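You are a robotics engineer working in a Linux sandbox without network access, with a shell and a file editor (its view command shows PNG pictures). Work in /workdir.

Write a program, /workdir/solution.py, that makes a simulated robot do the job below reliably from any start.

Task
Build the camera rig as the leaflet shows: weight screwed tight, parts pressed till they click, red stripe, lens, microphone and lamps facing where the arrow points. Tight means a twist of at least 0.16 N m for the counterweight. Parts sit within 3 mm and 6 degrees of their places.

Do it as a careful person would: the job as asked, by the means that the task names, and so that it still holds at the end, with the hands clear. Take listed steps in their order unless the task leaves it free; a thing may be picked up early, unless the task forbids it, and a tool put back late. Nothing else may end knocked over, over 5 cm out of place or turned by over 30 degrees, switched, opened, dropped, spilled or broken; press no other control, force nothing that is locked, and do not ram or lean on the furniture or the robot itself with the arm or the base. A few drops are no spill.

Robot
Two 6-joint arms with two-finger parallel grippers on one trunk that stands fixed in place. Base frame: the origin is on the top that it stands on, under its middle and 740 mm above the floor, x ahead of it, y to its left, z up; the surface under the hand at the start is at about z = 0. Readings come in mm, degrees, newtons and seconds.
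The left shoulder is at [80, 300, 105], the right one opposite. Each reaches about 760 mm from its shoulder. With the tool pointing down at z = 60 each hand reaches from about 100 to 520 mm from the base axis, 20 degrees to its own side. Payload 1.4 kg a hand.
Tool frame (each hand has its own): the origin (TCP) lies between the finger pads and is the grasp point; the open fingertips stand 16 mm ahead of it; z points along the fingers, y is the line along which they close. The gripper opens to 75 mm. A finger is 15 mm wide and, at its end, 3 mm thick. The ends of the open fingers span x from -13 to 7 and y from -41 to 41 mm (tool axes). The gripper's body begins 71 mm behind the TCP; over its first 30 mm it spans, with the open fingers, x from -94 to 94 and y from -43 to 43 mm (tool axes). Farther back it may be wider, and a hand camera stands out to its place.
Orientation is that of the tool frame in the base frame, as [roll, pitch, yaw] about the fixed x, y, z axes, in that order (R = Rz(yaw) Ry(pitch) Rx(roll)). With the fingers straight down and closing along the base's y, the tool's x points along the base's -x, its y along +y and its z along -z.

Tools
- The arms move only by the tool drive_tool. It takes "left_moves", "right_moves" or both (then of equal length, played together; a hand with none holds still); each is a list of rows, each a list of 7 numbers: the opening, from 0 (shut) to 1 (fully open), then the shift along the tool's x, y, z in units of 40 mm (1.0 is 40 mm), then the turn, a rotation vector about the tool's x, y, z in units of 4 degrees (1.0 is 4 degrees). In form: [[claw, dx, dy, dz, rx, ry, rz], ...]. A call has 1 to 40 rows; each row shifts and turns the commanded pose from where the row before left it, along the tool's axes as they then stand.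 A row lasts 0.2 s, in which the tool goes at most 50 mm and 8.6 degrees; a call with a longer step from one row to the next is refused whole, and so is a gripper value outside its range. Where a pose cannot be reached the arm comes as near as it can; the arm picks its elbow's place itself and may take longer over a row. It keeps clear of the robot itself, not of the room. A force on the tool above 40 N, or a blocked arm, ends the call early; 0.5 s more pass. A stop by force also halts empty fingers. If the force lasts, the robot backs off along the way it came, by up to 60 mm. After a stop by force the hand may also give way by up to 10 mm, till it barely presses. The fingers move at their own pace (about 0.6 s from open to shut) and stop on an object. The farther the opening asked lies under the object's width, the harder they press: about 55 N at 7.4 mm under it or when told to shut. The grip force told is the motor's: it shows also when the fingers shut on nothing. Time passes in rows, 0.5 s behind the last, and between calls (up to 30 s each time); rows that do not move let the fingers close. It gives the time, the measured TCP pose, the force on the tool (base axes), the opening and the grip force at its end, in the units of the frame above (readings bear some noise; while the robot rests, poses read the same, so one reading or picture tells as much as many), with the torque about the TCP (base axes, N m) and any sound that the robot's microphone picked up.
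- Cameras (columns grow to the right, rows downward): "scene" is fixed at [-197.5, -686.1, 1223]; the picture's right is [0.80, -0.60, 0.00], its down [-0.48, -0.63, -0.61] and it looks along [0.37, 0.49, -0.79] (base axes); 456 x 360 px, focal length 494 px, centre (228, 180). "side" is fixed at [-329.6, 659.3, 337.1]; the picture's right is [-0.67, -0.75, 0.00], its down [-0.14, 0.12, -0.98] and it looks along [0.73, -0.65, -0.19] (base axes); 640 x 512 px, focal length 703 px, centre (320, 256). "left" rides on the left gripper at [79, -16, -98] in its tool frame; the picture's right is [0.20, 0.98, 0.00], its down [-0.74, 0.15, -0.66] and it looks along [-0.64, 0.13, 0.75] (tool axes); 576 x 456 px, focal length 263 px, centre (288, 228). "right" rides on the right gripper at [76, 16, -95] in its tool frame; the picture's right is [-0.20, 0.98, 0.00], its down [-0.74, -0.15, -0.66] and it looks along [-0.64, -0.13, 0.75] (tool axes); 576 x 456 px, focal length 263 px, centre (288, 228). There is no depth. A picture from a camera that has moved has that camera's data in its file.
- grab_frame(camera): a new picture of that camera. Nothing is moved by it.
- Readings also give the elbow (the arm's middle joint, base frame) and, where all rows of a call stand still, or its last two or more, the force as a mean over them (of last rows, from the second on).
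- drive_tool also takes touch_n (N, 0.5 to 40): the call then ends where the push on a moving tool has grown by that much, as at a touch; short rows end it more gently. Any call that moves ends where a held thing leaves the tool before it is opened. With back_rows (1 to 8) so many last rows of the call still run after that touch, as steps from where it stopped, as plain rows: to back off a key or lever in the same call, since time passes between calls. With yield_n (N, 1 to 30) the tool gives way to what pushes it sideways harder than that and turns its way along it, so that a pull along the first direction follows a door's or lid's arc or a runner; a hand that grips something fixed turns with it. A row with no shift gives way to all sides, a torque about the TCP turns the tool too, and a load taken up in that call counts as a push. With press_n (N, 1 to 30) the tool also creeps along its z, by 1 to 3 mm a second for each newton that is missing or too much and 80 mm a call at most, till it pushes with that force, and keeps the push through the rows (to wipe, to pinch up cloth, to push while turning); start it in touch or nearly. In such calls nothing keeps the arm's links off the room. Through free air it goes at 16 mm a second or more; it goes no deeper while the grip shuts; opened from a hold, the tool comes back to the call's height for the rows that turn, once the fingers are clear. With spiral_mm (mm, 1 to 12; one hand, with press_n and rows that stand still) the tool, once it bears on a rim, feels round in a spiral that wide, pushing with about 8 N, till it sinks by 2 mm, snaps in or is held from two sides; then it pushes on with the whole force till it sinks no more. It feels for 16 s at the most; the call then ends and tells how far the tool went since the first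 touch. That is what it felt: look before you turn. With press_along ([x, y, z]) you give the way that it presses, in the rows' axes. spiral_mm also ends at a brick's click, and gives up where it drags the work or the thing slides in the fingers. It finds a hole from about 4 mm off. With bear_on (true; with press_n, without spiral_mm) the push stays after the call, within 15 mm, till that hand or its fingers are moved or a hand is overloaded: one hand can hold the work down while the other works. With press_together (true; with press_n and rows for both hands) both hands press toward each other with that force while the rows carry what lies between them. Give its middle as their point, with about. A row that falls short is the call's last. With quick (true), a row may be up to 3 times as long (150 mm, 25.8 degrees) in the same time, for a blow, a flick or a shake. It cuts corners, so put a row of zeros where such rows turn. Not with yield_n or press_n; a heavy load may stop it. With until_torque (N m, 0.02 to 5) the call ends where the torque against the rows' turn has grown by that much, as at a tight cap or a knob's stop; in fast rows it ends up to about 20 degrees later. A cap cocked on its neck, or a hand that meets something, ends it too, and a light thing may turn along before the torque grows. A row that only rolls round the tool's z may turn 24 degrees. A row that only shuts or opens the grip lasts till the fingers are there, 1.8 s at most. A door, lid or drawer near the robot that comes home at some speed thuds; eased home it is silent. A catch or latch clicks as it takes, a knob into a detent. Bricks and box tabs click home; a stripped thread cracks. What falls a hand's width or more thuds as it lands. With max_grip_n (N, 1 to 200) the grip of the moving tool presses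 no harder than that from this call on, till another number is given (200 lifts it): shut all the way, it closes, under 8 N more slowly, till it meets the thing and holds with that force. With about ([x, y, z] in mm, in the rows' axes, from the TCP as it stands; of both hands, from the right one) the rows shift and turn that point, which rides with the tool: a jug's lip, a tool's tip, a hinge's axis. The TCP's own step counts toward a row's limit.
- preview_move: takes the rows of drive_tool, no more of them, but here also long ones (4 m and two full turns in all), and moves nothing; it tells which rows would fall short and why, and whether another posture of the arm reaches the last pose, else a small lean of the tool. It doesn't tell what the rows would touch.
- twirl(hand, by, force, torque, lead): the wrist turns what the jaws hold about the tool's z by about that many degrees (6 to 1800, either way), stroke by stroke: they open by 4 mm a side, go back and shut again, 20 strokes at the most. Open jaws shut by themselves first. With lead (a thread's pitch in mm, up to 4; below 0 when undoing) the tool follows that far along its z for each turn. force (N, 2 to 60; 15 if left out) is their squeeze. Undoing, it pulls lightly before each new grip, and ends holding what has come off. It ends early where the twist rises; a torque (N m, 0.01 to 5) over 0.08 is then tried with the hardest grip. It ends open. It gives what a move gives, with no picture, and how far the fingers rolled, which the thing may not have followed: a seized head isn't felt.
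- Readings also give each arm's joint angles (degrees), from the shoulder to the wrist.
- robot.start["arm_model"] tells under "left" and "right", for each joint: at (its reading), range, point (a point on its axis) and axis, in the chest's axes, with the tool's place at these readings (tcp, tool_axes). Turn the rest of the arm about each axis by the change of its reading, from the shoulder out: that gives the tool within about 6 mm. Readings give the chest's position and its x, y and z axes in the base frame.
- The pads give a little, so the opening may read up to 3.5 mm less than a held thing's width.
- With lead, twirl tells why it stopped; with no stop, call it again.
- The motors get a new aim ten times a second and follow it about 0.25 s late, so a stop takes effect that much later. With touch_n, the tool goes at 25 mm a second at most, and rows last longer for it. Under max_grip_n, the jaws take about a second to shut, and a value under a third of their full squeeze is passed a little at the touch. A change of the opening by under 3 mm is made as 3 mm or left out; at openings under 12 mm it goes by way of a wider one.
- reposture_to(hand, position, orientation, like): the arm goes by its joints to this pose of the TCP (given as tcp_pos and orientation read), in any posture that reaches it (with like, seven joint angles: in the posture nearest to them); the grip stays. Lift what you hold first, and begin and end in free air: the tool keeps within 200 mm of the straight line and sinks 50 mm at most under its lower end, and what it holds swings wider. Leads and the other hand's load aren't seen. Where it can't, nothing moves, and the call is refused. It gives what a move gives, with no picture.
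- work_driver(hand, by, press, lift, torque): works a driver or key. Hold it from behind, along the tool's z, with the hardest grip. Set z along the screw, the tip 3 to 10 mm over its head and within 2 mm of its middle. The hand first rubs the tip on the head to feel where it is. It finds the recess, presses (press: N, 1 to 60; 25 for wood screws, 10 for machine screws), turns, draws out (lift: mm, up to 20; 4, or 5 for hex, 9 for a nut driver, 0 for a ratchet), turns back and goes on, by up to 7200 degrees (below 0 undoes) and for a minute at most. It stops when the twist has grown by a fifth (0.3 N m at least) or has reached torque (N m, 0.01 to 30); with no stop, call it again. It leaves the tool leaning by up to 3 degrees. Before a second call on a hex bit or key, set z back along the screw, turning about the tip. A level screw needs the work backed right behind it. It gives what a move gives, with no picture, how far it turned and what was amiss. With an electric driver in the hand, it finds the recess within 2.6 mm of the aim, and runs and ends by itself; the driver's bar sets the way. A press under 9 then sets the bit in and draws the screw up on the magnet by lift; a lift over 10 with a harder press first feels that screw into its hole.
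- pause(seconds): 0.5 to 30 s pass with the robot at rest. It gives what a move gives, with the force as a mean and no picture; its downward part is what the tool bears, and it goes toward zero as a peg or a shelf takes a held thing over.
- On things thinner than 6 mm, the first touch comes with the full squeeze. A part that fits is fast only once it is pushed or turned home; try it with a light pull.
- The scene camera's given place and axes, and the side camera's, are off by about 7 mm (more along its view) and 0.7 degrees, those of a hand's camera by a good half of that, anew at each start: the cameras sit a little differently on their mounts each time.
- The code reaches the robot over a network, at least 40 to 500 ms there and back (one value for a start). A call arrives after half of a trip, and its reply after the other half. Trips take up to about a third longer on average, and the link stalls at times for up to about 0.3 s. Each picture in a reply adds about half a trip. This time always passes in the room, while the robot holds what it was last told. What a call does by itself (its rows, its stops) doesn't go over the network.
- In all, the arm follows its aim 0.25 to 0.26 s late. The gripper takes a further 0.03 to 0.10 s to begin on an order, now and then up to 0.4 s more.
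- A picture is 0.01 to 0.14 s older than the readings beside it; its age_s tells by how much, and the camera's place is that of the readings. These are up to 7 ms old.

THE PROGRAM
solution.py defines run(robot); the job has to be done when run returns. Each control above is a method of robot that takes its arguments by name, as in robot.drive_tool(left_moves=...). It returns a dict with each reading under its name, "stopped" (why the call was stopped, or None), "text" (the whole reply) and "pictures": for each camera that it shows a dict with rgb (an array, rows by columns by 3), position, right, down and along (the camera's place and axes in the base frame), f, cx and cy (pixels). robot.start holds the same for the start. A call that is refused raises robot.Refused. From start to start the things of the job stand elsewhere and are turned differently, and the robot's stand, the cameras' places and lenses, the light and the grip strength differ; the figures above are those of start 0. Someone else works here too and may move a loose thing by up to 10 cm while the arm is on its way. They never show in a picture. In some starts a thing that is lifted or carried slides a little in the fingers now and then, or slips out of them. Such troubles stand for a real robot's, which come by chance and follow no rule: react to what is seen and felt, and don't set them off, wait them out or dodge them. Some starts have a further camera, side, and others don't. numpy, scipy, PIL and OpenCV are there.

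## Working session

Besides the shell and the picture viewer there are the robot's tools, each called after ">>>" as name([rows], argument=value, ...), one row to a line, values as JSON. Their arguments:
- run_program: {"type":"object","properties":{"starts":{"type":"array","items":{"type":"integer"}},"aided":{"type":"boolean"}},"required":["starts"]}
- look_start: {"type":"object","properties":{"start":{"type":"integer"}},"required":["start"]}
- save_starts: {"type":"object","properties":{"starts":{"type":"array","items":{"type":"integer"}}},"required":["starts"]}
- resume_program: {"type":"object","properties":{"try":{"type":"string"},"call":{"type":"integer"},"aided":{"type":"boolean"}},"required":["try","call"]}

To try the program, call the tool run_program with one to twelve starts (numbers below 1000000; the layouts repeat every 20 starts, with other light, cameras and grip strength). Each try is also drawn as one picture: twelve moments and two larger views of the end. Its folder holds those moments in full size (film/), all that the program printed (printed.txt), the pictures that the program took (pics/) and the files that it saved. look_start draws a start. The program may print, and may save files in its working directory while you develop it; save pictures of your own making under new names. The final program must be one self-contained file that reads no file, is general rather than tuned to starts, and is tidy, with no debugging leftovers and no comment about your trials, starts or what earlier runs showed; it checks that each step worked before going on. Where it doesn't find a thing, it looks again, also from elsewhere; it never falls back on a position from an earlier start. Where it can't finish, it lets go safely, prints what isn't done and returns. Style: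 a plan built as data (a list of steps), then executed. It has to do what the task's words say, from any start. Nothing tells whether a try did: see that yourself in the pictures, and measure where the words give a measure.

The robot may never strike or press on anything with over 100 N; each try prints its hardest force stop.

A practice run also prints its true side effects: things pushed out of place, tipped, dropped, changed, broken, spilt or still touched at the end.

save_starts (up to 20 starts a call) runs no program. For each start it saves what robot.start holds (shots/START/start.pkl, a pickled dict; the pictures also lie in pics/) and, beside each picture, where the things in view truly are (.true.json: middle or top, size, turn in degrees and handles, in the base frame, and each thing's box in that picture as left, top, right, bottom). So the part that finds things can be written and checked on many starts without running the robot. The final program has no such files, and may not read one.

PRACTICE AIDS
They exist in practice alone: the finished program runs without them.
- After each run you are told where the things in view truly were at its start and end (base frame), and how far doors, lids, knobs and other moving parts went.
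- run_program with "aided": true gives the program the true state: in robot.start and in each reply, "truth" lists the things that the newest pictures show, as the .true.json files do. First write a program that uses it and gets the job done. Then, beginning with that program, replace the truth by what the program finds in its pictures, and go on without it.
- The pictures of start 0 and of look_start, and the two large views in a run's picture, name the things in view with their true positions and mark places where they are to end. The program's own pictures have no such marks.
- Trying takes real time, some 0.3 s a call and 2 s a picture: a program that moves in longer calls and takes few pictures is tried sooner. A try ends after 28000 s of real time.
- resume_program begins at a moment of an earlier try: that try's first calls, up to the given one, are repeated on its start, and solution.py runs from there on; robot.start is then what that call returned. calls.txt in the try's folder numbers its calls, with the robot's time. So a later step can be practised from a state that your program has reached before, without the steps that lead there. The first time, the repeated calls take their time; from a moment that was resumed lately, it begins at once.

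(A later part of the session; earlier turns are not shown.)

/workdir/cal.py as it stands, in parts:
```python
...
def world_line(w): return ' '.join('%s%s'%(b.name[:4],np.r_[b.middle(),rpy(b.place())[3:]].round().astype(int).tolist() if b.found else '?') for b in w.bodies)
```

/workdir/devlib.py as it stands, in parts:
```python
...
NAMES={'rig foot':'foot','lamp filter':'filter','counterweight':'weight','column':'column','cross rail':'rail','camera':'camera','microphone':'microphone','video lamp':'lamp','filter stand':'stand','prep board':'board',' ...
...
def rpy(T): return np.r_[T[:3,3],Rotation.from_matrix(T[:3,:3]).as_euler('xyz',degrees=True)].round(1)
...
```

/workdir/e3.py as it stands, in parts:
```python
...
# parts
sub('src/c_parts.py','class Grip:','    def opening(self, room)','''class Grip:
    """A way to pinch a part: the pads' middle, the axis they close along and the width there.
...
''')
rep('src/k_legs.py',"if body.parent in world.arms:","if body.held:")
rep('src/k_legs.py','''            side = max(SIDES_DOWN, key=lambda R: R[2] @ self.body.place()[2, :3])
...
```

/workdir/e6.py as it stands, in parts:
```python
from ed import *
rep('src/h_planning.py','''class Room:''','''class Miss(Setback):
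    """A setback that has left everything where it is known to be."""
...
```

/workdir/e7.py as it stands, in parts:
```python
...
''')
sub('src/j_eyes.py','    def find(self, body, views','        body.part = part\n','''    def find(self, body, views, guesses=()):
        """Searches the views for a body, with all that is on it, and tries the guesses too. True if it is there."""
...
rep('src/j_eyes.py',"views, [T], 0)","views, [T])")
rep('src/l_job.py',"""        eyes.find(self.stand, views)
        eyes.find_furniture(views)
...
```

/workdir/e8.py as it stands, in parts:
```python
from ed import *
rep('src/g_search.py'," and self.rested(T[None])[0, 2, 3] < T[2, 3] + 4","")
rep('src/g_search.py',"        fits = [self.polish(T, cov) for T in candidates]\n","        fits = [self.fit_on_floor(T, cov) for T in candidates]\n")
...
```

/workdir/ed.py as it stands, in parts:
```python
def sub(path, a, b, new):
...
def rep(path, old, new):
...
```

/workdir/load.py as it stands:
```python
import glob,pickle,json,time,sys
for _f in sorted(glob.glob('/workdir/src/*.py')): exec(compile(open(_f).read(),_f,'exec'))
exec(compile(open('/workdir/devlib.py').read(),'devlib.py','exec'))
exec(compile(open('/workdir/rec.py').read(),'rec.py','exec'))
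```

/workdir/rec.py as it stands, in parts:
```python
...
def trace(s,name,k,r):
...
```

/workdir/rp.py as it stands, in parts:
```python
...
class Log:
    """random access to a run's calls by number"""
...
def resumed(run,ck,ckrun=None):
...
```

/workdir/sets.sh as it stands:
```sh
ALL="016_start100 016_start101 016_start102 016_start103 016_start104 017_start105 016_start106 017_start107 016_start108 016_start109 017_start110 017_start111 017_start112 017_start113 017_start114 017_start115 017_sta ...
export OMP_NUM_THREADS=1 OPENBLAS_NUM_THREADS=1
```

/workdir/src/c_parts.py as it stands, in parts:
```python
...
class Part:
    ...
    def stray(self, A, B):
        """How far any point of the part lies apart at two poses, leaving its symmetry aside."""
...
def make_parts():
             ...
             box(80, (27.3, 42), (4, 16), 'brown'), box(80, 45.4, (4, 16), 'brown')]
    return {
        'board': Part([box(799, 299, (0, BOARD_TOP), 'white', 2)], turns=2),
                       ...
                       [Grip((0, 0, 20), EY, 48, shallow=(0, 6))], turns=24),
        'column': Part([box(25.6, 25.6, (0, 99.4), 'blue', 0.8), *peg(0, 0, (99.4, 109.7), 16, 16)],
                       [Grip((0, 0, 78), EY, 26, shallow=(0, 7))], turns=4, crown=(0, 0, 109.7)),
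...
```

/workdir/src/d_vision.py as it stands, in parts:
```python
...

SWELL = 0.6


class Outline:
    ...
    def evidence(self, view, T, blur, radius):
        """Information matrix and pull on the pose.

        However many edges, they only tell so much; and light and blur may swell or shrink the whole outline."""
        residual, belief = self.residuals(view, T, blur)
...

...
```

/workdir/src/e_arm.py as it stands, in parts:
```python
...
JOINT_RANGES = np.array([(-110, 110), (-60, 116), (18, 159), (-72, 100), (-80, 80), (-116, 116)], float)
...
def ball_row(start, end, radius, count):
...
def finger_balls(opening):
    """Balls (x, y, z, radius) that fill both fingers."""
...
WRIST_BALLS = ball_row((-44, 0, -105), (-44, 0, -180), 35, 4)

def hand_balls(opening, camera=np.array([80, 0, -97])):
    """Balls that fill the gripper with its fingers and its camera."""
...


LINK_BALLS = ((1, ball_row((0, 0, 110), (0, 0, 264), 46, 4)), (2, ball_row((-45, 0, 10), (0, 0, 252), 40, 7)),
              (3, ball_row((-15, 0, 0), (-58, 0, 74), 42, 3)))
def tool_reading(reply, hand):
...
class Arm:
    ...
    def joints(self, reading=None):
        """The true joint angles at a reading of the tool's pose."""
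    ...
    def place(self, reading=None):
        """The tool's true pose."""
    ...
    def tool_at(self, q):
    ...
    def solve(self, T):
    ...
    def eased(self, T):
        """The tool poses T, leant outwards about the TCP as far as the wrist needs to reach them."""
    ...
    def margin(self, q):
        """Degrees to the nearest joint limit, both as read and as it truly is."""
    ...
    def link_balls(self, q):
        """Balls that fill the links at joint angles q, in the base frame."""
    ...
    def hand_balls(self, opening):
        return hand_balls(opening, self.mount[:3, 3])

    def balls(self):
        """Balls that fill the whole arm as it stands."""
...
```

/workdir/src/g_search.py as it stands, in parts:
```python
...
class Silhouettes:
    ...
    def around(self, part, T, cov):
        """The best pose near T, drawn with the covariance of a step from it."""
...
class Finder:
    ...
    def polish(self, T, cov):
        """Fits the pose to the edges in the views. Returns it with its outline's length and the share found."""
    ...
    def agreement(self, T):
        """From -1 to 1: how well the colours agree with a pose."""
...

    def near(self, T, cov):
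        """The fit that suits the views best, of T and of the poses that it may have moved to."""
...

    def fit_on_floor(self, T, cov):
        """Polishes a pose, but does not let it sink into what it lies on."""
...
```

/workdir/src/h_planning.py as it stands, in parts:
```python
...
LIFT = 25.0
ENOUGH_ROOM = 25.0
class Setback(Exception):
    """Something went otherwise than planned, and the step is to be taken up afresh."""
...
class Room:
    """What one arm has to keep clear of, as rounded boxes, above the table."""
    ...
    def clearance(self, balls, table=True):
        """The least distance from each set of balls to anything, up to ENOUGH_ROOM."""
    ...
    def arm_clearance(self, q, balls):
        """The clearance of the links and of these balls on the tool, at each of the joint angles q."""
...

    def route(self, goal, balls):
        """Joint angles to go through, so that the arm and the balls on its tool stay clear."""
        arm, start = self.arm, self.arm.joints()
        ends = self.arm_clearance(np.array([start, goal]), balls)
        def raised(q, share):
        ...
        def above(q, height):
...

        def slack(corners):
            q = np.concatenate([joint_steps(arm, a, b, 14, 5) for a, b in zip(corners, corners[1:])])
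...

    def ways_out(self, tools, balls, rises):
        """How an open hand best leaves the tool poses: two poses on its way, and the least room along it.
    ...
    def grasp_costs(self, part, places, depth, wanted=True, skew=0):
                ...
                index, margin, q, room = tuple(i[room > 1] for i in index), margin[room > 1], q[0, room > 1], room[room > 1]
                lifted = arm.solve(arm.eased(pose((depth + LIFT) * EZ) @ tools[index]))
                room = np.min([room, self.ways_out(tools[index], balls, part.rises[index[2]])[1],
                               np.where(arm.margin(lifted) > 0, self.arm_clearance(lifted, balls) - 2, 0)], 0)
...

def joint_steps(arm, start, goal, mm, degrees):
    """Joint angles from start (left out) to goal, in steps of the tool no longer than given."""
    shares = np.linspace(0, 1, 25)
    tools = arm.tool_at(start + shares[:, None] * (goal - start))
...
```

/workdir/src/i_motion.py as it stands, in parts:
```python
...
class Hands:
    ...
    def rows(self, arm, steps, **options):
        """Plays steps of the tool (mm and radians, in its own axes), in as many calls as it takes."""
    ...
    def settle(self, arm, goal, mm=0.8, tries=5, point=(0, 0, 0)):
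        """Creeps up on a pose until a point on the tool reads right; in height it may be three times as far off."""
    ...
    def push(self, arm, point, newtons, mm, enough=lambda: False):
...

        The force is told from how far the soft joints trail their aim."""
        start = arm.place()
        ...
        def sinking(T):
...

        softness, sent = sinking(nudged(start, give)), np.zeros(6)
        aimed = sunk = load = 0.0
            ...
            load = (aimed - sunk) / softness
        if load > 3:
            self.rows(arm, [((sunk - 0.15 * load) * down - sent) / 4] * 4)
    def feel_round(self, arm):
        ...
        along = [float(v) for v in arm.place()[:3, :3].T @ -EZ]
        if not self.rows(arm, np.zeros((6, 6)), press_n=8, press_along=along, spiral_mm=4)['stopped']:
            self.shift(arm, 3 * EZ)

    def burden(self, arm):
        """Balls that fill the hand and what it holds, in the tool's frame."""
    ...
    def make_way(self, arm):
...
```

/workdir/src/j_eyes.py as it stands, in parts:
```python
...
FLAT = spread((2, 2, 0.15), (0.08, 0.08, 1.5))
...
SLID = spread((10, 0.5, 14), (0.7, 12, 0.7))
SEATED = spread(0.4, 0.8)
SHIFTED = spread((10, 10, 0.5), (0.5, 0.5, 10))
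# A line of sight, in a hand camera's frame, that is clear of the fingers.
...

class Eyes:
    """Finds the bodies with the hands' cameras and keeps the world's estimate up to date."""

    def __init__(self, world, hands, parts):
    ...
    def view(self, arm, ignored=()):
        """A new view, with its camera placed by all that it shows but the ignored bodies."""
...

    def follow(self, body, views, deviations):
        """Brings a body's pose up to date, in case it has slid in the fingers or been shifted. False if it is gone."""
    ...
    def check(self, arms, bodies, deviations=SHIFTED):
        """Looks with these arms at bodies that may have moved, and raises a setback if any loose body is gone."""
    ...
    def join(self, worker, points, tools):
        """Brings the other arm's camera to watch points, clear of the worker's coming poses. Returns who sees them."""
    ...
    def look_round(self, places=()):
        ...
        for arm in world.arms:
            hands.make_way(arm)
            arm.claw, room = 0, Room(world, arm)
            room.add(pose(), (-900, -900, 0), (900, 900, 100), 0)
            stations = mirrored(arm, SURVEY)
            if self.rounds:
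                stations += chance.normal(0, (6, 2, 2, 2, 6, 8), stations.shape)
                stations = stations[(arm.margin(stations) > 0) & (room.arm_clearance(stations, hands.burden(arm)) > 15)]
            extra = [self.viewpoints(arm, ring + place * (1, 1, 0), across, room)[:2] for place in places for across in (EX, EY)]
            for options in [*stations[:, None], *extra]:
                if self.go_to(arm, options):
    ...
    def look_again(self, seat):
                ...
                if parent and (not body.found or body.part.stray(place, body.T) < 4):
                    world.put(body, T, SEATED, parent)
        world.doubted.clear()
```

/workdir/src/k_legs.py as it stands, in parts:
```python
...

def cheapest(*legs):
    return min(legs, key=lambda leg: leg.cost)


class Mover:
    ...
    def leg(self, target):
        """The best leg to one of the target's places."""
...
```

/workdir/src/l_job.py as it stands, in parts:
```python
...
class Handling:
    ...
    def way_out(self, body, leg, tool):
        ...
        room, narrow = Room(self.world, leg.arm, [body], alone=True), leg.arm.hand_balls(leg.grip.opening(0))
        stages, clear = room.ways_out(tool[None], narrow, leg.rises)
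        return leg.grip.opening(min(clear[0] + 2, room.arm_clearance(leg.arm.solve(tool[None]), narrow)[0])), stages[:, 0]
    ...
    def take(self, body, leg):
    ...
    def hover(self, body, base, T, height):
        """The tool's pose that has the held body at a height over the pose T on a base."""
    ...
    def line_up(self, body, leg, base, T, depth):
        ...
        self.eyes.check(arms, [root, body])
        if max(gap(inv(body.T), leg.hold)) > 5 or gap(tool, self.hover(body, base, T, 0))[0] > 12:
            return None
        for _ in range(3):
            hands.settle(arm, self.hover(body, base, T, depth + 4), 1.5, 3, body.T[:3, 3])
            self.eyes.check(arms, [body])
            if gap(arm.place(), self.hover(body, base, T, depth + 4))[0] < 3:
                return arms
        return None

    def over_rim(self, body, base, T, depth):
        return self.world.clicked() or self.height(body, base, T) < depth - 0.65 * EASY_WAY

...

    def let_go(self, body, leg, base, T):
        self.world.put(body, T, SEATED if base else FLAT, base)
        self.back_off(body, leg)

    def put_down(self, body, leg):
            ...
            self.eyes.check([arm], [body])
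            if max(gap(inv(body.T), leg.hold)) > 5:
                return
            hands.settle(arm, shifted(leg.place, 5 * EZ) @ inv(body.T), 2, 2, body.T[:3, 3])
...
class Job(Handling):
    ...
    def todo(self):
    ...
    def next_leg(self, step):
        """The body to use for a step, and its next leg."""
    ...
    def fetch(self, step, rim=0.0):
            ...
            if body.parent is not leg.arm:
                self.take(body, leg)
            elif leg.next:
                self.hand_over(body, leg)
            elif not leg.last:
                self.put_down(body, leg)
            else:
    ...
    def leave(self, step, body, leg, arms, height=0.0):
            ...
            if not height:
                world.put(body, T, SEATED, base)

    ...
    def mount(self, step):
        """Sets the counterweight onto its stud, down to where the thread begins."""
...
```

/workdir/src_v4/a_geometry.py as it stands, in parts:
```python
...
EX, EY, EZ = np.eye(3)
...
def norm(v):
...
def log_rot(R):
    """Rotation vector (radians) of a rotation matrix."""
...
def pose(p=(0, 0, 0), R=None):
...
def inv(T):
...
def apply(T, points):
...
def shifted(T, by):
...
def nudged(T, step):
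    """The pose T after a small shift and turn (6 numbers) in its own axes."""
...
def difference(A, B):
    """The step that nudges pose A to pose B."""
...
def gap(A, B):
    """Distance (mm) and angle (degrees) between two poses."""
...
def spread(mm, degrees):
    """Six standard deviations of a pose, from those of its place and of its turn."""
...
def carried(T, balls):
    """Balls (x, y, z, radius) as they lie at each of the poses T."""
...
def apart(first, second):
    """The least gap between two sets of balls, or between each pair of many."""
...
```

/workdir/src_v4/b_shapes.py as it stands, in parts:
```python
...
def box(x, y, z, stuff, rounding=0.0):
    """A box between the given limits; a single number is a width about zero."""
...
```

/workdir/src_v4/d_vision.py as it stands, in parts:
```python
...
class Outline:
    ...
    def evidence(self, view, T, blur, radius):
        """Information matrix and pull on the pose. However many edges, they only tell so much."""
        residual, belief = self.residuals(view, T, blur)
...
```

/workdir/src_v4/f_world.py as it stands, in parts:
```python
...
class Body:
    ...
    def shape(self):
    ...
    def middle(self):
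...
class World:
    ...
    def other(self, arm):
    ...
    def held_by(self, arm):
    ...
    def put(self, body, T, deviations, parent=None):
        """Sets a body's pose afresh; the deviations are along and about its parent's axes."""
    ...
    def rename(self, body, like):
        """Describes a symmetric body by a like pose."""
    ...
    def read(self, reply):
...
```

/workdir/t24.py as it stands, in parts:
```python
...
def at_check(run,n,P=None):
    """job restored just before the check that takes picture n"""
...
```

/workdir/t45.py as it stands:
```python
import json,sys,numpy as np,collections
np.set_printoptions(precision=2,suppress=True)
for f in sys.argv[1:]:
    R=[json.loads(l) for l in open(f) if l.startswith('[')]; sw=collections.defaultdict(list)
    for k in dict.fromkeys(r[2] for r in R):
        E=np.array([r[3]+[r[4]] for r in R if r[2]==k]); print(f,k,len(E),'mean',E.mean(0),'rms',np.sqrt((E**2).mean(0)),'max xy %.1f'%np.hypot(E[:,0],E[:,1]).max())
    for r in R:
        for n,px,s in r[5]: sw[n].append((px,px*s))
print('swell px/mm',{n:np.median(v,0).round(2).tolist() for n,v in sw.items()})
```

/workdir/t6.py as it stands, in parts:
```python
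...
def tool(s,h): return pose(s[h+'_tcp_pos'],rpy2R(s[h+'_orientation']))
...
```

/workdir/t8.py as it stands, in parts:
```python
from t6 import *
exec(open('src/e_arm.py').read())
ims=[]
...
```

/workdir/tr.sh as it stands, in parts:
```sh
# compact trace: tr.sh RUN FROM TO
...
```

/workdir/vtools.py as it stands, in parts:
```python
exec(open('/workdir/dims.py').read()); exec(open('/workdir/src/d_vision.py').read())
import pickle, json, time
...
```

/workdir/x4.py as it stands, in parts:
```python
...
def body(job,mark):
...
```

```bash
cd /workdir && . ./sets.sh; R="018_start120 018_start121 018_start122 018_start123 018_start124 018_start125 018_start127 018_start128 018_start129"; (python t44.py n $R > v/e_n.txt 2>&1; python t44.py p $R > v/e_p.txt 2>&1) & (python t44.py s $R > v/e_s.txt 2>&1;  python t44.py sp $R > v/e_sp.txt 2>&1); wait; python t45.py v/e_n.txt v/e_p.txt v/e_s.txt v/e_sp.txt; grep -v "^\[" v/e_sp.txt | tail -3
python - <<'EOF'
import pickle,collections
for run in (120,121,122,125,127,128):
    L=pickle.load(open(f'/workdir/runs/018_start{run}/log.pkl','rb')); s={}
    for _,_,r in L[-12:]:
        for t in r.get('truth') or []:
            if t['centre'][2]>75 and 'leaflet' not in t['name']: s[t['name'].split()[-1][:4]+str(int(t['centre'][1])//40)]=t['tilt']
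    print(run,[(k[:4],v) for k,v in s.items()])
EOF
```

```text
v/e_n.txt rail 14 mean [-1.96 -0.28  0.54 -0.35] rms [2.06 0.91 0.64 2.38] max xy 3.5
v/e_p.txt rail 14 mean [-1.    0.04  0.4  -1.01] rms [1.09 0.93 0.54 3.64] max xy 2.2
v/e_s.txt rail 14 mean [-0.91 -0.07  0.4   0.01] rms [1.1  0.9  0.54 1.85] max xy 2.4
v/e_sp.txt rail 14 mean [-0.48  0.    0.31 -0.28] rms [0.64 0.89 0.46 2.34] max xy 2.0
swell px/mm {'foot': [0.13, 0.11], 'board': [0.12, 0.12], 'rail': [0.19, 0.14], 'camera': [-0.07, -0.1], 'weight': [0.08, 0.08], 'stand': [-0.09, -0.15], 'filter': [0.09, 0.13], 'column': [-0.23, -0.24], 'lamp': [-0.04, -0.08], 'microphone': [-0.2, -0.43]}
120 [('filt', 0), ('filt', 3), ('colu', 0), ('rail', 0), ('came', 0), ('micr', 0), ('lamp', 1), ('lamp', 0)]
121 [('filt', 5), ('filt', 1), ('colu', 0), ('rail', 0), ('came', 0), ('micr', 0), ('lamp', 1), ('lamp', 3)]
122 [('filt', 3), ('filt', 4), ('colu', 0), ('rail', 0), ('came', 0), ('micr', 0), ('lamp', 2), ('lamp', 4)]
125 [('filt', 2), ('filt', 3), ('colu', 0), ('rail', 0), ('came', 0), ('micr', 0), ('lamp', 3), ('lamp', 1)]
127 [('filt', 1), ('filt', 0), ('colu', 0), ('rail', 0), ('came', 0), ('micr', 0), ('lamp', 0), ('lamp', 0)]
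128 [('filt', 2), ('filt', 3), ('colu', 0), ('rail', 0), ('came', 0), ('micr', 0), ('lamp', 1), ('lamp', 2)]
```

```bash
cd /workdir && python - <<'EOF'
import pickle,re
for run in (121,122,125):
    L=pickle.load(open(f'/workdir/runs/018_start{run}/log.pkl','rb')); last={}; out=[]
    steps={int(l.split('#')[1]):' '.join(l.split()[1:4])[:16] for l in open(f'/workdir/runs/018_start{run}/trace.txt') if l.startswith('STEP')}
    rail=[t for t in L[-1][2]['truth']+L[-3][2]['truth']+L[-5][2]['truth'] if t['name']=='cross rail'][0]['centre']
    for i,(n,k,r) in enumerate(L):
        if i in steps and ('lamp' in steps[i] or 'slide' in steps[i]): out.append('[%s %d]'%(steps[i],i))
        for t in r.get('truth') or []:
            c=t['centre']
            if t['name']=='video lamp' and 185<c[2]<199 and abs(c[0]-rail[0])<15:
                side='L' if c[1]>rail[1] else 'R'
                if last.get(side)!=t['tilt'] or r.get('heard'): out.append('%d:%s%d%s'%(i,side,t['tilt'],'*' if r.get('heard') else '')); last[side]=t['tilt']
    print(run,' '.join(out))
EOF
```

```text
121 [press first lamp 458] 484:R1 485:R0 487:R1* 550:L1 553:L2 556:L3 557:R1* 557:L3* 558:L4 559:L3 [slide first filt 563] [slide second fil 604] [slide second fil 646] 675:L2 683:L3 687:L4 694:L3
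122 [press first lamp 304] [press first lamp 355] 373:R1 374:R0 375:R1 377:R2 379:R3 380:R3* 381:R4 382:R3 407:L3* 407:R2* [slide first filt 412] 433:R4 435:R1 436:R4 442:R5 443:R4 [slide second fil 447] 495:L2 509:L1 513:L2
125 [press first lamp 487] 507:R1 511:R2* 570:L1 573:L0 574:L1 577:L2 578:R2* 578:L2* 579:L3 580:L2 [slide first filt 583] 602:R1 613:R2 618:R3 [slide second fil 625] 658:L1
```

```bash
cd /workdir && cat > t46.py <<'EOF'
from load import *
run,a,b,name=sys.argv[1],int(sys.argv[2]),int(sys.argv[3]),sys.argv[4]
L=pickle.load(open(f'runs/{run}/log.pkl','rb')); h='left' if 'left_moves' in L[a][1] else 'right'; T0=tool_reading(L[a][2],h); print('tool y',T0[:3,1].round(2),'z',T0[:3,2].round(2))
for i in range(a,b+1):
    n,k,r=L[i]; T=tool_reading(r,h); t=min((t for t in r['truth'] if NAMES.get(t['name'])==name),key=lambda t:norm(T[:3,3]-t['centre']))
    print(i,len(k.get(h+'_moves',[])),'d',(T[:3,3]-T0[:3,3]).round(1),'rot',np.degrees(log_rot(T[:3,:3]@T0[:3,:3].T)).round(1),'F',np.round(r[h+'_contact_force']),t['centre'],t['tilt'],r.get('heard',''))
EOF
python t46.py 018_start122 374 381 lamp; python t46.py 018_start121 549 558 lamp
```

```text
tool y [ 0.01  1.   -0.04] z [ 0.86 -0.03 -0.5 ]
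374 2 d [0. 0. 0.] rot [0. 0. 0.] F [-6. -2.  9.] [308.0, -169.0, 196.0] 0 
375 2 d [ 0.6  0.1 -0.7] rot [-0.  -0.5 -0.2] F [-8. -1. 14.] [309.0, -169.0, 195.0] 1 
376 2 d [ 1.5  0.2 -1.4] rot [ 0.2 -0.8 -0.5] F [-8. -2.  8.] [310.0, -169.0, 195.0] 1 
377 2 d [ 2.7  0.3 -2.2] rot [ 0.5 -1.  -0.3] F [-9. -2. 14.] [310.0, -170.0, 195.0] 2 
378 2 d [ 2.5  0.5 -2.5] rot [ 0.5 -1.2 -0.3] F [-9. -3. 15.] [310.0, -170.0, 195.0] 2 
379 2 d [ 2.4  0.3 -2.6] rot [ 0.6 -1.4 -0.3] F [-6. -2. 18.] [311.0, -170.0, 195.0] 3 
380 2 d [ 2.5  1.5 -5. ] rot [-0.  -1.  -0.4] F [-2. -1. 12.] [311.0, -169.0, 192.0] 3 snap
381 4 d [ 2.4  1.1 -0.8] rot [ 0.5 -1.  -0.8] F [ 1. -0.  4.] [311.0, -169.0, 192.0] 4 
tool y [0.01 1.   0.08] z [ 0.72  0.05 -0.69]
549 6 d [0. 0. 0.] rot [0. 0. 0.] F [-0. -0.  6.] [303.0, 145.0, 200.0] 1 
550 2 d [-0.1  0.  -2.8] rot [-0.  -0.1  0. ] F [-1. -0.  6.] [303.0, 145.0, 197.0] 1 
551 2 d [-0.1  0.9 -4.3] rot [-0.  -0.4  0.1] F [-4.  2. 10.] [302.0, 145.0, 196.0] 1 
552 2 d [ 0.7  0.9 -5.8] rot [-0.1 -0.8  0. ] F [-4.  2. 13.] [303.0, 145.0, 195.0] 1 
553 2 d [ 2.   1.1 -7. ] rot [-0.1 -1.4  0. ] F [-4.  0. 14.] [303.0, 145.0, 195.0] 2 
554 2 d [ 2.   0.3 -8.5] rot [ 0.1 -1.4 -0. ] F [-4.  3. 10.] [304.0, 145.0, 195.0] 2 
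555 2 d [ 2.6  0.2 -9.4] rot [ 0.3 -1.4  0. ] F [-6.  1. 11.] [304.0, 145.0, 195.0] 2 
556 2 d [  2.8   0.5 -10. ] rot [ 0.2 -1.6  0.4] F [-6.  2. 14.] [304.0, 145.0, 195.0] 3 
557 2 d [  3.6   0.4 -13. ] rot [ 0.3 -1.3  0.4] F [-4.  2. 12.] [305.0, 145.0, 192.0] 3 snap
558 4 d [ 3.4  0.  -9.1] rot [ 0.1 -1.6  0.5] F [-1.  1.  5.] [305.0, 145.0, 192.0] 4 
```

```bash
cd /workdir && cat > t47.py <<'EOF'
from t24 import *
import cal
for run,n in zip(sys.argv[1::2],map(int,sys.argv[2::2])):
    job,arms,bodies=at_check(run,n); w=job.world; L=Log(run); job.eyes.check(arms,bodies); b=bodies[0]; taker=arms[0]; giver=w.other(taker)
    for i in range(n+1,n+4):
        if L[i][0]=='grab_frame': break
        w.read(L[i][2]); A,B=[carried(a.place(),a.hand_balls(a.opening)) for a in (taker,giver)]
        D=np.linalg.norm(A[:,None,:3]-B[None,:,:3],axis=2)-A[:,None,3]-B[None,:,3]; ia,ib=np.unravel_index(D.argmin(),D.shape)
        print(run,i,'hands %.1f'%D.min(),taker.hand_balls(taker.opening)[ia].round(),giver.hand_balls(giver.opening)[ib].round(),'arms %.0f'%apart(taker.balls(),giver.link_balls(giver.joints())),'%.0f'%apart(giver.balls(),taker.link_balls(taker.joints())),'tool in part',rpy(inv(b.place())@taker.place()),'giver',rpy(inv(b.T)))
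EOF
. ./sets.sh; python t47.py 018_start124 474 018_start120 632 018_start127 409 2>&1 | cut -c1-250
```

```text
018_start124 475 hands 20.4 [  7.  20. -32.   8.] [ 7.  3. 14.  2.] arms 129 136 tool in part [  -9.2  -34.9   11.4  177.4  -75.4 -175.8] giver [ -2.5  -0.1  63.4 178.7  -8.9   0.1]
018_start124 476 hands 19.0 [  7.  20. -32.   8.] [ 7.  3. 14.  2.] arms 129 136 tool in part [  -7.3  -33.    13.3 -179.8  -75.2 -178. ] giver [ -2.5  -0.1  63.4 178.7  -8.9   0.1]
018_start124 477 hands 21.7 [  87.  -17. -101.   24.] [  87.   15. -109.   24.] arms 139 138 tool in part [   1.9  -27.1    9.7 -176.5  -74.8  180. ] giver [ -2.5  -0.1  63.4 178.7  -8.9   0.1]
018_start120 633 hands 32.1 [ 7. 14. 14.  2.] [  7.   6. -12.   5.] arms 138 108 tool in part [-13.8  -0.6  71.  176.6  73.8 176.4] giver [ 32.6   0.2  34.  179.7 -34.5 179.8]
018_start120 634 hands 13.2 [  7. -14.  14.   2.] [  7.  -6. -12.   5.] arms 123 88 tool in part [  5.5   1.5  67.7 177.1  73.8 176.8] giver [ 32.6   0.2  34.  179.7 -34.5 179.8]
018_start120 635 hands 12.2 [ 7. -3. 14.  2.] [  7.  -6. -12.   5.] arms 127 88 tool in part [  5.4  -0.1  66.5 178.2  73.7 177.9] giver [ 32.6   0.2  34.  179.7 -34.5 179.8]
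018_start127 410 hands 7.3 [-82.  33. -70.  16.] [  93.   18. -106.   24.] arms 133 85 tool in part [  -0.    27.2   78.8 -179.5   67.5   90.5] giver [  24.4    0.    40.1  179.6  -52.4 -179.6]
018_start127 411 hands -9.7 [-82.  33. -70.  16.] [  93.   18. -106.   24.] arms 126 66 tool in part [  0.6   7.6  70.8 179.4  67.3  89.6] giver [  24.4    0.    40.1  179.6  -52.4 -179.6]
018_start127 412 hands -9.1 [-82.  32. -70.  16.] [  93.   18. -106.   24.] arms 126 65 tool in part [ -0.1   6.7  71.4 178.9  67.5  88.8] giver [  24.4    0.    40.1  179.6  -52.4 -179.6]
```

```bash
cd /workdir && ls runs/018_start129/ck_* | tr '\n' ' ' | sed 's/runs.018_start129.//g'; cat > t48.py <<'EOF'
from t24 import *
import cal
run,ck,n=sys.argv[1],int(sys.argv[2]),int(sys.argv[3])
job,L=resumed(run,ck); w=job.world
for i in range(ck+1,n):
    if L[i][0]!='grab_frame': w.read(L[i][2])
k=L[n][1]; arm=w.arms['right_moves' in k]; T=arm.reading; Q=[arm.joints()]
for row in k[arm.name+'_moves']: T=nudged(T,np.r_[np.array(row[1:4])*40,np.radians(np.array(row[4:])*4)]); Q.append(arm.joints(T))
Q=np.array(Q); R=Room(w,arm); print(R.arm_clearance(Q,job.hands.burden(arm)).round()); print(Q[::8].round()); print(arm.tool_at(Q[::4])[:,:3,3].round().tolist())
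b=w.held_by(arm); print(b and rpy(b.place()),b and b.middle()); print(cal.world_line(w))
EOF
. ./sets.sh; python t48.py 018_start129 513 539 2>&1 | tail -n 12 | cut -c1-420
```

```text
ck_139.pkl ck_171.pkl ck_231.pkl ck_283.pkl ck_312.pkl ck_341.pkl ck_378.pkl ck_40.pkl ck_408.pkl ck_447.pkl ck_479.pkl ck_515.pkl ck_550.pkl ck_63.pkl Traceback (most recent call last):
  File "/workdir/t48.py", line 4, in <module>
    job,L=resumed(run,ck); w=job.world
          ~~~~~~~^^^^^^^^
  File "/workdir/rp.py", line 9, in resumed
    L=Log(run); d=pickle.load(open(f'/workdir/runs/{ckrun or run}/ck_{ck}.pkl','rb'))
                              ~~~~^^^^^^^^^^^^^^^^^^^^^^^^^^^^^^^^^^^^^^^^^^^^^^^^^^
FileNotFoundError: [Errno 2] No such file or directory: '/workdir/runs/018_start129/ck_513.pkl'
```

```bash
cd /workdir && . ./sets.sh; python t48.py 018_start129 515 539 2>&1 | tail -n 12 | cut -c1-420; bash tr.sh 018_start129 345 350 180 | grep -v look
```

```text
[20. 20. 20. 19. 21. 21. 21. 21. 21. 21. 22. 22. 22. 22. 22. 22. 22. 22. 22. 21. 23. 23. 23. 23. 23. 23. 23. 23. 23. 24. 24. 24. 24. 24. 24. 24. 24. 24. 23. 23. 23.]
[[  58.  -15.   80.   90.    9. -107.]
 [  64.  -13.   74.   67.    7.  -71.]
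 [  51.  -11.   76.   65.    8.  -63.]
 [  22.   -7.   84.   74.   11.  -68.]
 [ -10.   -4.   93.   85.   14.  -74.]
 [ -13.   -7.   82.   90.  -14.  -87.]]
[[269.0, -85.0, 271.0], [274.0, -50.0, 296.0], [270.0, -3.0, 333.0], [271.0, 15.0, 350.0], [333.0, -50.0, 307.0], [377.0, -138.0, 264.0], [390.0, -238.0, 223.0], [368.0, -337.0, 186.0], [310.0, -423.0, 154.0], [304.0, -426.0, 154.0], [346.0, -365.0, 205.0]]
[ 285.4  -91.8  278.   122.7   22.1 -102.7] [248.17 -73.43 253.95]
foot[317, 30, 27, 0, 0, -90] boar[352, 30, 6, 0, 0, 90] stan[297, -261, 18, 0, 0, -90] filt[271, -261, 49, 0, -1, -90] filt[322, -261, 48, 0, 0, -90] leaf[605, 261, 133, 0, 0, -90] laun[650, -123, 35, 0, 0, 91] towe[434, 581, 31, 0, 0, 90] napk[435, -547, 31, 0, 0, 90] colu[302, 30, 83, 0, 0, -87] rail[302, 30, 142, -1, 0, -89] came[283, 29, 181, 0, 0, -89] lamp[305, -85, 192, -1, 0, -89] lamp[248, -73, 254, 123, 22,
 #345 r 4 [529.3,-321.7,40.5] F [-8.0,0.3,-1.5] o 35.2 {lamp 544 -349 14 y29 t92} 
 #346 r 5 [533.1,-325.8,21.6] F [-0.6,0.9,0.7] o 35.2 {lamp 544 -349 14 y29 t92} 
 #347 r 1 [531.7,-325.7,19.8] F [4.5,-0.5,1.2] o 35.2 {lamp 544 -349 14 y29 t92} 
 #348 r 1 {'max_grip_n': 200} [531.6,-325.6,18.9] F [5.02,-0.03,0.15] o 27.6 M [0.02,0.04,-0.03] {lamp 545 -349 14 y30 t92} 
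 #349 r 4 [531.3,-326.9,44.7] F [8.8,0.0,0.0] o 27.6 {lamp 544 -350 39 y29 t92} 
 CHECK lamp moved [-0.1,0.0,-0.2,-0.1,0.3,0.1] est [542.9,-350.7,39.1,91.8,0.2,29.6] true [544.0,-350.0,39.0] y 29.0 t 92
SETBACK #350 Setback('no way was found to bring the second lamp')
RECOVER #350 ['lamp']
```

```bash
cd /workdir && cat > /tmp/p5.py <<'EOF'
from ed import *
rep('src/d_vision.py','SWELL = 0.6\n','# By how many pixels light and blur may swell or shrink a whole outline.\nSWELL = 0.6\n')
rep('src/d_vision.py','''        """Information matrix and pull on the pose.

        However many edges, they only tell so much; and light and blur may swell or shrink the whole outline."""''','''        """Information matrix and pull on the pose. However many edges, they only tell so much."""''')
rep('src/c_parts.py',"box(25.6, 25.6, (0, 99.4), 'blue', 0.8)","box(25.3, 25.3, (0, 99.4), 'blue', 1)")
rep('src/j_eyes.py',"SEATED = spread(0.4, 0.8)\n","SEATED = spread(0.3, (0.25, 0.25, 1.5))\nWOBBLY = spread(0.4, 1.5)\n")
# slim parts have play
rep('src/l_job.py','''    def let_go(self, body, leg, base, T):
        self.world.put(body, T, SEATED if base else FLAT, base)
''','''    def let_go(self, body, leg, base, T):
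        self.world.put(body, T, play(body) if base else FLAT, base)
''')
s=open('src/l_job.py').read().replace(', SEATED, base)',', play(body), base)'); open('src/l_job.py','w').write(s)
rep('src/j_eyes.py',"world.put(body, T, SEATED, parent)","world.put(body, T, play(body), parent)")
rep('src/j_eyes.py',"WOBBLY = spread(0.4, 1.5)\n","")
rep('src/j_eyes.py','''

class Eyes:''','''

def play(body):
    """How far a part may be off its seat: the tall, slim ones can lean."""
    return spread(0.4, 1.5) if body.name in ('lamp', 'filter') else SEATED


class Eyes:''')
# leaps
sub('src/g_search.py','    def near(self, T, cov)','    def fit_on_floor','''    def pinched(self, T):
        """Whether the held body would lie between the fingertips at this pose."""
        pads = apply(inv(T) @ self.body.parent.place(), np.outer((-15, -5, 5, 14), EZ))
        return self.part.shape.clearance(pads).min() < 3

    def near(self, T, cov):
        """The fit that suits the views best, of T and of the poses that it may have moved to. A leap needs clear edges."""
        guesses = [T] + [self.silhouettes.around(self.part, T, scale ** 2 * cov) for scale in (0.4, 1)]
        options = [(-np.inf, (T, 0, 0))]
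        for guess, bonus in zip(guesses, (0.06, 0, 0)):
            found, length, share = fit = self.polish(guess, 0.1 * cov)
            if (self.part.stray(T, found) < 8 or (share > 0.65 and length > 12)) and (not self.body.held or self.pinched(found)):
                options.append(((length * share + 5) / (length + 15) + 0.3 * self.agreement(found) + bonus, fit))
        return max(options, key=lambda option: option[0])[1]

''')
# push with feedback
sub('src/i_motion.py','        softness, sent = sinking','        if load > 3:','''        softness, sent, drift = sinking(nudged(start, give)), np.zeros(6), np.zeros(6)
        aimed = sunk = load = 0.0
        while load < newtons and sunk < mm and not enough():
            aimed += 3
            aim = aimed * down + max(load - 2, 0) * (give - softness * down) + drift
            if self.rows(arm, [(aim - sent) / 2] * 2)['stopped']:
                return
            sent, sunk = aim, sinking(arm.place())
            load = (aimed - sunk) / softness
            drift += 0.6 * difference(arm.place(), shifted(start, -sunk * EZ))
            drift /= max(1, norm(drift / spread(5, 3)))
''')
rep('src/i_motion.py',"The force is told from how far the soft joints trail their aim.","The force is told from how far the soft joints trail their aim. What they give aside is made up for.")
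rep('src/i_motion.py',"spiral_mm=4)","spiral_mm=7)")
sub('src/i_motion.py','    def burden(self','    def follow(','''    def burden(self, arm, swing=0.0):
        """Balls that fill the hand and what it holds, which may swing this far, in the tool's frame."""
        held, balls = self.world.held_by(arm), arm.hand_balls(max(arm.opening, arm.claw))
        return np.r_[balls, carried(held.T, held.part.balls) + (0, 0, 0, swing)] if held else balls

''')
s=open('src/j_eyes.py').read().replace('hands.burden(arm)','hands.burden(arm, 30)'); open('src/j_eyes.py','w').write(s)
rep('src/j_eyes.py','''            hands.make_way(arm)
            arm.claw, room = 0, Room(world, arm)
''','''            hands.make_way(arm)
            arm.claw, room, held = 0, Room(world, arm), world.held_by(arm)
            if held:
                self.follow(held, [self.view(arm, [held])], SLID)
''')
rep('src/j_eyes.py',"for place in places for across in (EX, EY)]","for place in places for across in (EX, EY)\n                     if not held]")
# the way up only for upright parts
rep('src/h_planning.py',"self.ways_out(tools[index], balls, part.rises[index[2]])[1]","self.ways_out(tools[index], balls, rises)[1]")
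rep('src/h_planning.py','''                lifted = arm.solve(arm.eased(pose((depth + LIFT)''','''                rises = part.rises[index[2]] & (places[index[0], 2, 2] > 0.97)
                lifted = arm.solve(arm.eased(pose((depth + LIFT)''')
rep('src/l_job.py',"room.ways_out(tool[None], narrow, leg.rises)","room.ways_out(tool[None], narrow, leg.rises and (tool @ inv(leg.hold))[2, 2] > 0.96)")
# cameras of both hands
sub('src/e_arm.py','def hand_balls(opening, camera','LINK_BALLS','''def hand_balls(opening, cameras=np.array([(80, -16, -97), (80, 16, -97)])):
    """Balls that fill the gripper with its fingers and its camera, which is on one side or the other."""
    edge = max(32, opening / 2 + 10)
    return np.concatenate(
        [finger_balls(opening), WRIST_BALLS, [(-80, 0, -95, 22)], np.c_[cameras + (9, 0, -9), np.full(len(cameras), 24)]]
        + [ball_row((-10, 0, -125), camera + (5, 0, -10), 11, 6) for camera in cameras]
        + [ball_row((-82, y, -70), (0, y, -70), 16, 5) for y in np.linspace(-edge, edge, 5)])


''')
rep('src/e_arm.py',"hand_balls(opening, self.mount[:3, 3])","hand_balls(opening, self.mount[None, :3, 3])")
# keep to a leg while the body lies in the hand as planned
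rep('src/k_legs.py','''

def cheapest(''','''
    def suits(self, body):
        """Whether the body lies in the leg's hand as planned."""
        return body.parent is self.arm and max(gap(inv(body.T), self.hold)) < 5


def cheapest(''')
rep('src/l_job.py','''        if max(gap(inv(body.T), leg.hold)) > 5 or gap(tool, self.hover(body, base, T, 0))[0] > 12:
            return None
        for _ in range(3):
            hands.settle(arm, self.hover(body, base, T, depth + 4), 1.5, 3, body.T[:3, 3])
            self.eyes.check(arms, [body])
            if gap(arm.place(), self.hover(body, base, T, depth + 4))[0] < 3:
                return arms
        return None
''','''        for _ in range(3):
            if not leg.suits(body) or gap(tool, self.hover(body, base, T, 0))[0] > 12:
                break
            hands.settle(arm, self.hover(body, base, T, depth + 4), 1.5, 3, body.T[:3, 3])
            self.eyes.check(arms, [body])
            if gap(arm.place(), self.hover(body, base, T, depth + 4))[0] < 3:
                return arms
        return None
''')
rep('src/l_job.py',"            if max(gap(inv(body.T), leg.hold)) > 5:\n","            if not leg.suits(body):\n")
rep('src/l_job.py','''                self.take(body, leg)
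            elif leg.next:
''','''                self.take(body, leg)
            if not leg.suits(body):
                continue
            if leg.next:
''')
EOF
python /tmp/p5.py; grep -n "no clear way" -B3 runs/018_start12[03]/trace.txt | cut -c1-200 | sed 's/runs.018_start//; s/trace.txt//'
```

```text
120/-710-  #507 look r boar:134/0.96 stan:68/0.76 filt:33/0.47 filt:57/0.97 lamp:83/0.99 | dlamp [-0.5, -0.1, 0.1, -0.1, 0.2, -0.0]
120/-711-     CHECK lamp moved [-0.5, -0.1, 0.1, -0.1, 0.2, -0.0] est [471.7, -404.7, 82.1, -0.2, 0.3, 50.0] true [470.0, -403.0, 82.0] y 50.0 t 0
120/-712- LEG put_down lamp right grip 0 tilt 0 cost 5.5  #507
120/:713:SETBACK #507 Setback('no clear way for the right arm')
--
123/-648-  #461 look r boar:113/1.00 stan:63/0.55 filt:48/0.57 lamp:84/0.59 | dlamp [-0.1, -0.0, 0.2, 0.1, -0.0, 1.5]
123/-649-     CHECK lamp moved [-0.2, 3.1, 2.0, 0.9, 0.0, 1.6] est [565.7, -387.9, 74.5, 36.3, -5.0, 150.7] true [561.0, -386.0, 71.0] y 155.0 t 38
123/-650- LEG put_down lamp right grip 3 tilt 76 cost 8.7  #461
123/:651:SETBACK #461 Setback('no clear way for the right arm')
```

```bash
cd /workdir && cat > t49.py <<'EOF'
from t24 import *
import cal
for run,n in zip(sys.argv[1::2],map(int,sys.argv[2::2])):
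    job,arms,bodies=at_check(run,n); w=job.world; job.eyes.check(arms,bodies); step=job.todo()[0]
    body,leg=job.next_leg(step); w.rename(body,leg.like); arm=leg.arm; goal=arm.solve(arm.eased(shifted(leg.place,LIFT*EZ)@inv(body.T)))
    R=Room(w,arm); B=job.hands.burden(arm); print(run,'cost %.1f'%leg.cost,rpy(leg.place),arm.joints().round(),goal.round(),R.arm_clearance(np.array([arm.joints(),goal]),B))
    print(R.arm_clearance(joint_steps(arm,arm.joints(),goal,30,10),B).round())
    try: print(np.round(R.route(goal,B)))
    except Setback as e: print(e)
EOF
. ./sets.sh; python t49.py 018_start120 507 018_start123 461 2>&1 | tail -n 20 | cut -c1-220
```

```text
018_start120 cost 5.5 [ 171.5 -141.4    0.     0.     0.   -91.6] [-19.  31.  55.  95.   0. 111.] [ 59.  -7. 102.  85.  -1. -29.] [18.44 15.3 ]
[ 19.  20.  20.  21.  21.  21.  21.   0.  -3.  -7. -10. -11. -12. -12.  -6. -33. -31. -28. -15. -25.  -3.  15.]
no clear way for the right arm
018_start123 cost 8.4 [ 251.1 -222.2   10.     0.     0.    77. ] [-24.  58.  29.  93. -39.  99.] [ 76. -14. 152.  45.  76. -88.] [14.43 20.64]
[ -6.  -7.  -7.   1.   6.   3.  -4.  -4.  -5.  -9. -32. -20.  -7. -16.  -6.  -6.  -6. -29. -36. -22. -13. -14. -31.  -7.  -1.   3.   7.  12.  18.  21.]
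no clear way for the right arm
```

```bash
cd /workdir && cat > /tmp/p6.py <<'EOF'
from ed import *
rep('src/h_planning.py','''    def route(self, goal, balls):
        """Joint angles to go through, so that the arm and the balls on its tool stay clear."""
''','''    def route(self, goal, balls, searches=((300, 0), (500, 7))):
        """Joint angles to go through, so that the arm and the balls on its tool stay clear.

        If no plain way will do, each of the searches has so many tries and lets the arm come this much closer."""
''')
sub('src/h_planning.py','        def slack(corners):','    def ways_out(','''        def free(a, b, closer=0):
            q = joint_steps(arm, a, b, 14, 5)
            tips = arm.tool_at(np.r_[[start, goal], q])[:, :3, 3]
            away = np.linalg.norm(tips[2:, None] - tips[:2], axis=2)
            needed = np.minimum((np.minimum(0.8 * ends, ends - 1) + 0.15 * away).min(1), ENOUGH_ROOM - 5)
            return (self.arm_clearance(q, balls) >= needed - np.minimum(closer, np.abs(needed) / 2 + 1)).all()

        options = [[]] + [[raised((start + goal) / 2, share)] for share in (0.3, 0.6)]
        options += [[above(start, height), above(goal, height)] for height in (50, 100)]
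        options += [[raised(start, share), raised(goal, share)] for share in (0.3, 0.6, 1)]
        options += [[above(start, 70), raised(start, share), raised(goal, share), above(goal, 70)] for share in (0.7, 1)]
        for vias in options:
            if all(arm.margin(q) > 0 for q in vias) and all(map(free, [start, *vias], [*vias, goal])):
                return [start, *vias, goal]
        for tries, closer in searches:
            ends_of_way = [[[q]] + [[q, up] for up in (above(q, 30), above(q, 80)) if free(q, up, closer)] for q in (start, goal)]
            corners = explore(ends_of_way, lambda a, b: free(a, b, closer), tries)
            if corners:
                return corners
        raise Setback(f'there is no clear way for the {arm.name} arm')

''')
rep('src/h_planning.py','''

def joint_steps(''','''

def explore(trees, free, tries):
    """Grows two trees of ways through joint angles, from a start and from a goal. Returns a way between them, or None."""
    ends, chance = np.array([tree[0][0] for tree in trees]), np.random.default_rng(0)
    low = np.maximum(np.minimum(ends.min(0) - (25, 0, 0, 0, 20, 30), (90, -35, 45, 45, 0, 90)), JOINT_RANGES[:, 0] + 4)
    high = np.minimum(np.maximum(ends.max(0) + (25, 0, 0, 0, 20, 30), (-90, 5, 100, 95, 0, -90)), JOINT_RANGES[:, 1] - 4)

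    def distance(a, b):
        return norm((a - b) * (1, 1, 1, 0.6, 0.5, 0.3))

    for k in range(tries):
        own, other, aim = trees[k % 2], trees[1 - k % 2], chance.uniform(low, high)
        way = min(own, key=lambda way: distance(way[-1], aim))
        q = way[-1] + (aim - way[-1]) * min(1, chance.uniform(5, 45) / distance(way[-1], aim))
        if free(way[-1], q):
            own.append(way + [q])
            back = min(other, key=lambda way: distance(way[-1], q))
            if free(q, back[-1]):
                rest, corners = (own[-1] + back[::-1])[::-1 if k % 2 else 1], []
                while len(rest) > 1:
                    corners.append(rest[0])
                    rest = rest[next((j for j in range(len(rest) - 1, 1, -1) if free(rest[0], rest[j])), 1):]
                return corners + rest
    return None


def joint_steps(''')
s=open('src/h_planning.py').read().replace('ends_of_way','trees'); open('src/h_planning.py','w').write(s)
rep('src/j_eyes.py',"route(q, self.hands.burden(arm, 30))","route(q, self.hands.burden(arm, 30), [(120, 0)])")
EOF
python /tmp/p6.py; . ./sets.sh; time python t49.py 018_start120 507 018_start123 461 2>&1 | tail -n 20 | cut -c1-220; cat truthworld.py | head -30
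```

```text
018_start120 cost 5.5 [ 171.5 -141.4    0.     0.     0.   -91.6] [-19.  31.  55.  95.   0. 111.] [ 59.  -7. 102.  85.  -1. -29.] [18.44 15.3 ]
[ 19.  20.  20.  21.  21.  21.  21.   0.  -3.  -7. -10. -11. -12. -12.  -6. -33. -31. -28. -15. -25.  -3.  15.]
[[-19.  31.  55.  95.   0. 111.]
 [-19.  12.  66.  90.   0. 111.]
 [ 59. -13.  56.  62.   3.  46.]
 [ 69.  -1.  65.  95.  -8. -28.]
 [ 59.  -7. 102.  85.  -1. -29.]]
018_start123 cost 8.4 [ 251.1 -222.2   10.     0.     0.    77. ] [-24.  58.  29.  93. -39.  99.] [ 76. -14. 152.  45.  76. -88.] [14.43 20.64]
[ -6.  -7.  -7.   1.   6.   3.  -4.  -4.  -5.  -9. -32. -20.  -7. -16.  -6.  -6.  -6. -29. -36. -22. -13. -14. -31.  -7.  -1.   3.   7.  12.  18.  21.]
[[-24.  58.  29.  93. -39.  99.]
 [  1.  15.  49.  75.  -1.  91.]
 [ 81. -14.  79.  60.  18.  -6.]
 [ 98. -26. 121.  80.  44. -58.]
 [ 76. -14. 152.  45.  76. -88.]]
from load import *
class Fake:
    def __init__(s,k): s.start=pickle.load(open(f'/workdir/shots/{k}/start.pkl','rb'))
def truth_list(k):
    T={}
    for f in glob.glob(f'/workdir/shots/{k}/pics/*.true.json'):
        for t in json.load(open(f))['things']:
            if t['name'] in NAMES: T[t['name']+str(t['centre'])]=t
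    return list(T.values())
def truth_world(k,P):
    w=World(Fake(k))
    for t in truth_list(k):
        n=NAMES[t['name']]
        if n=='tub': part=P['long tub' if t['size'][0]>250 else 'short tub']
        else: part=P[n]
        R=rot(EZ,t['yaw']); mid=part.shape.middle
        if n=='leaflet': mid=np.array((0,96.5,133))
        if t['tilt']>80: R=R@(rot(EX,90) if t['centre'][2]<20 else rot(EY,90))
        T=pose(np.array(t['centre'])-R@mid,R)
        if n=='tub': T[2,3]=0
        if n in('lamp','weight','camera') and 3<t['tilt']<80: T[2,3]=10 if n=='lamp' else T[2,3]
        w.put(w.new_body(n,part),T,FLAT)
    if not any(b.name=='board' for b in w.bodies):
        f=[b for b in w.bodies if b.name=='foot'][0]
        w.put(w.new_body('board',P['board']),pose(f.T[:3,3]+(35,0,-10),rot(EZ,-90)),FLAT)
    return w
real	0m21.425s
user	0m20.408s
sys	0m0.856s
```

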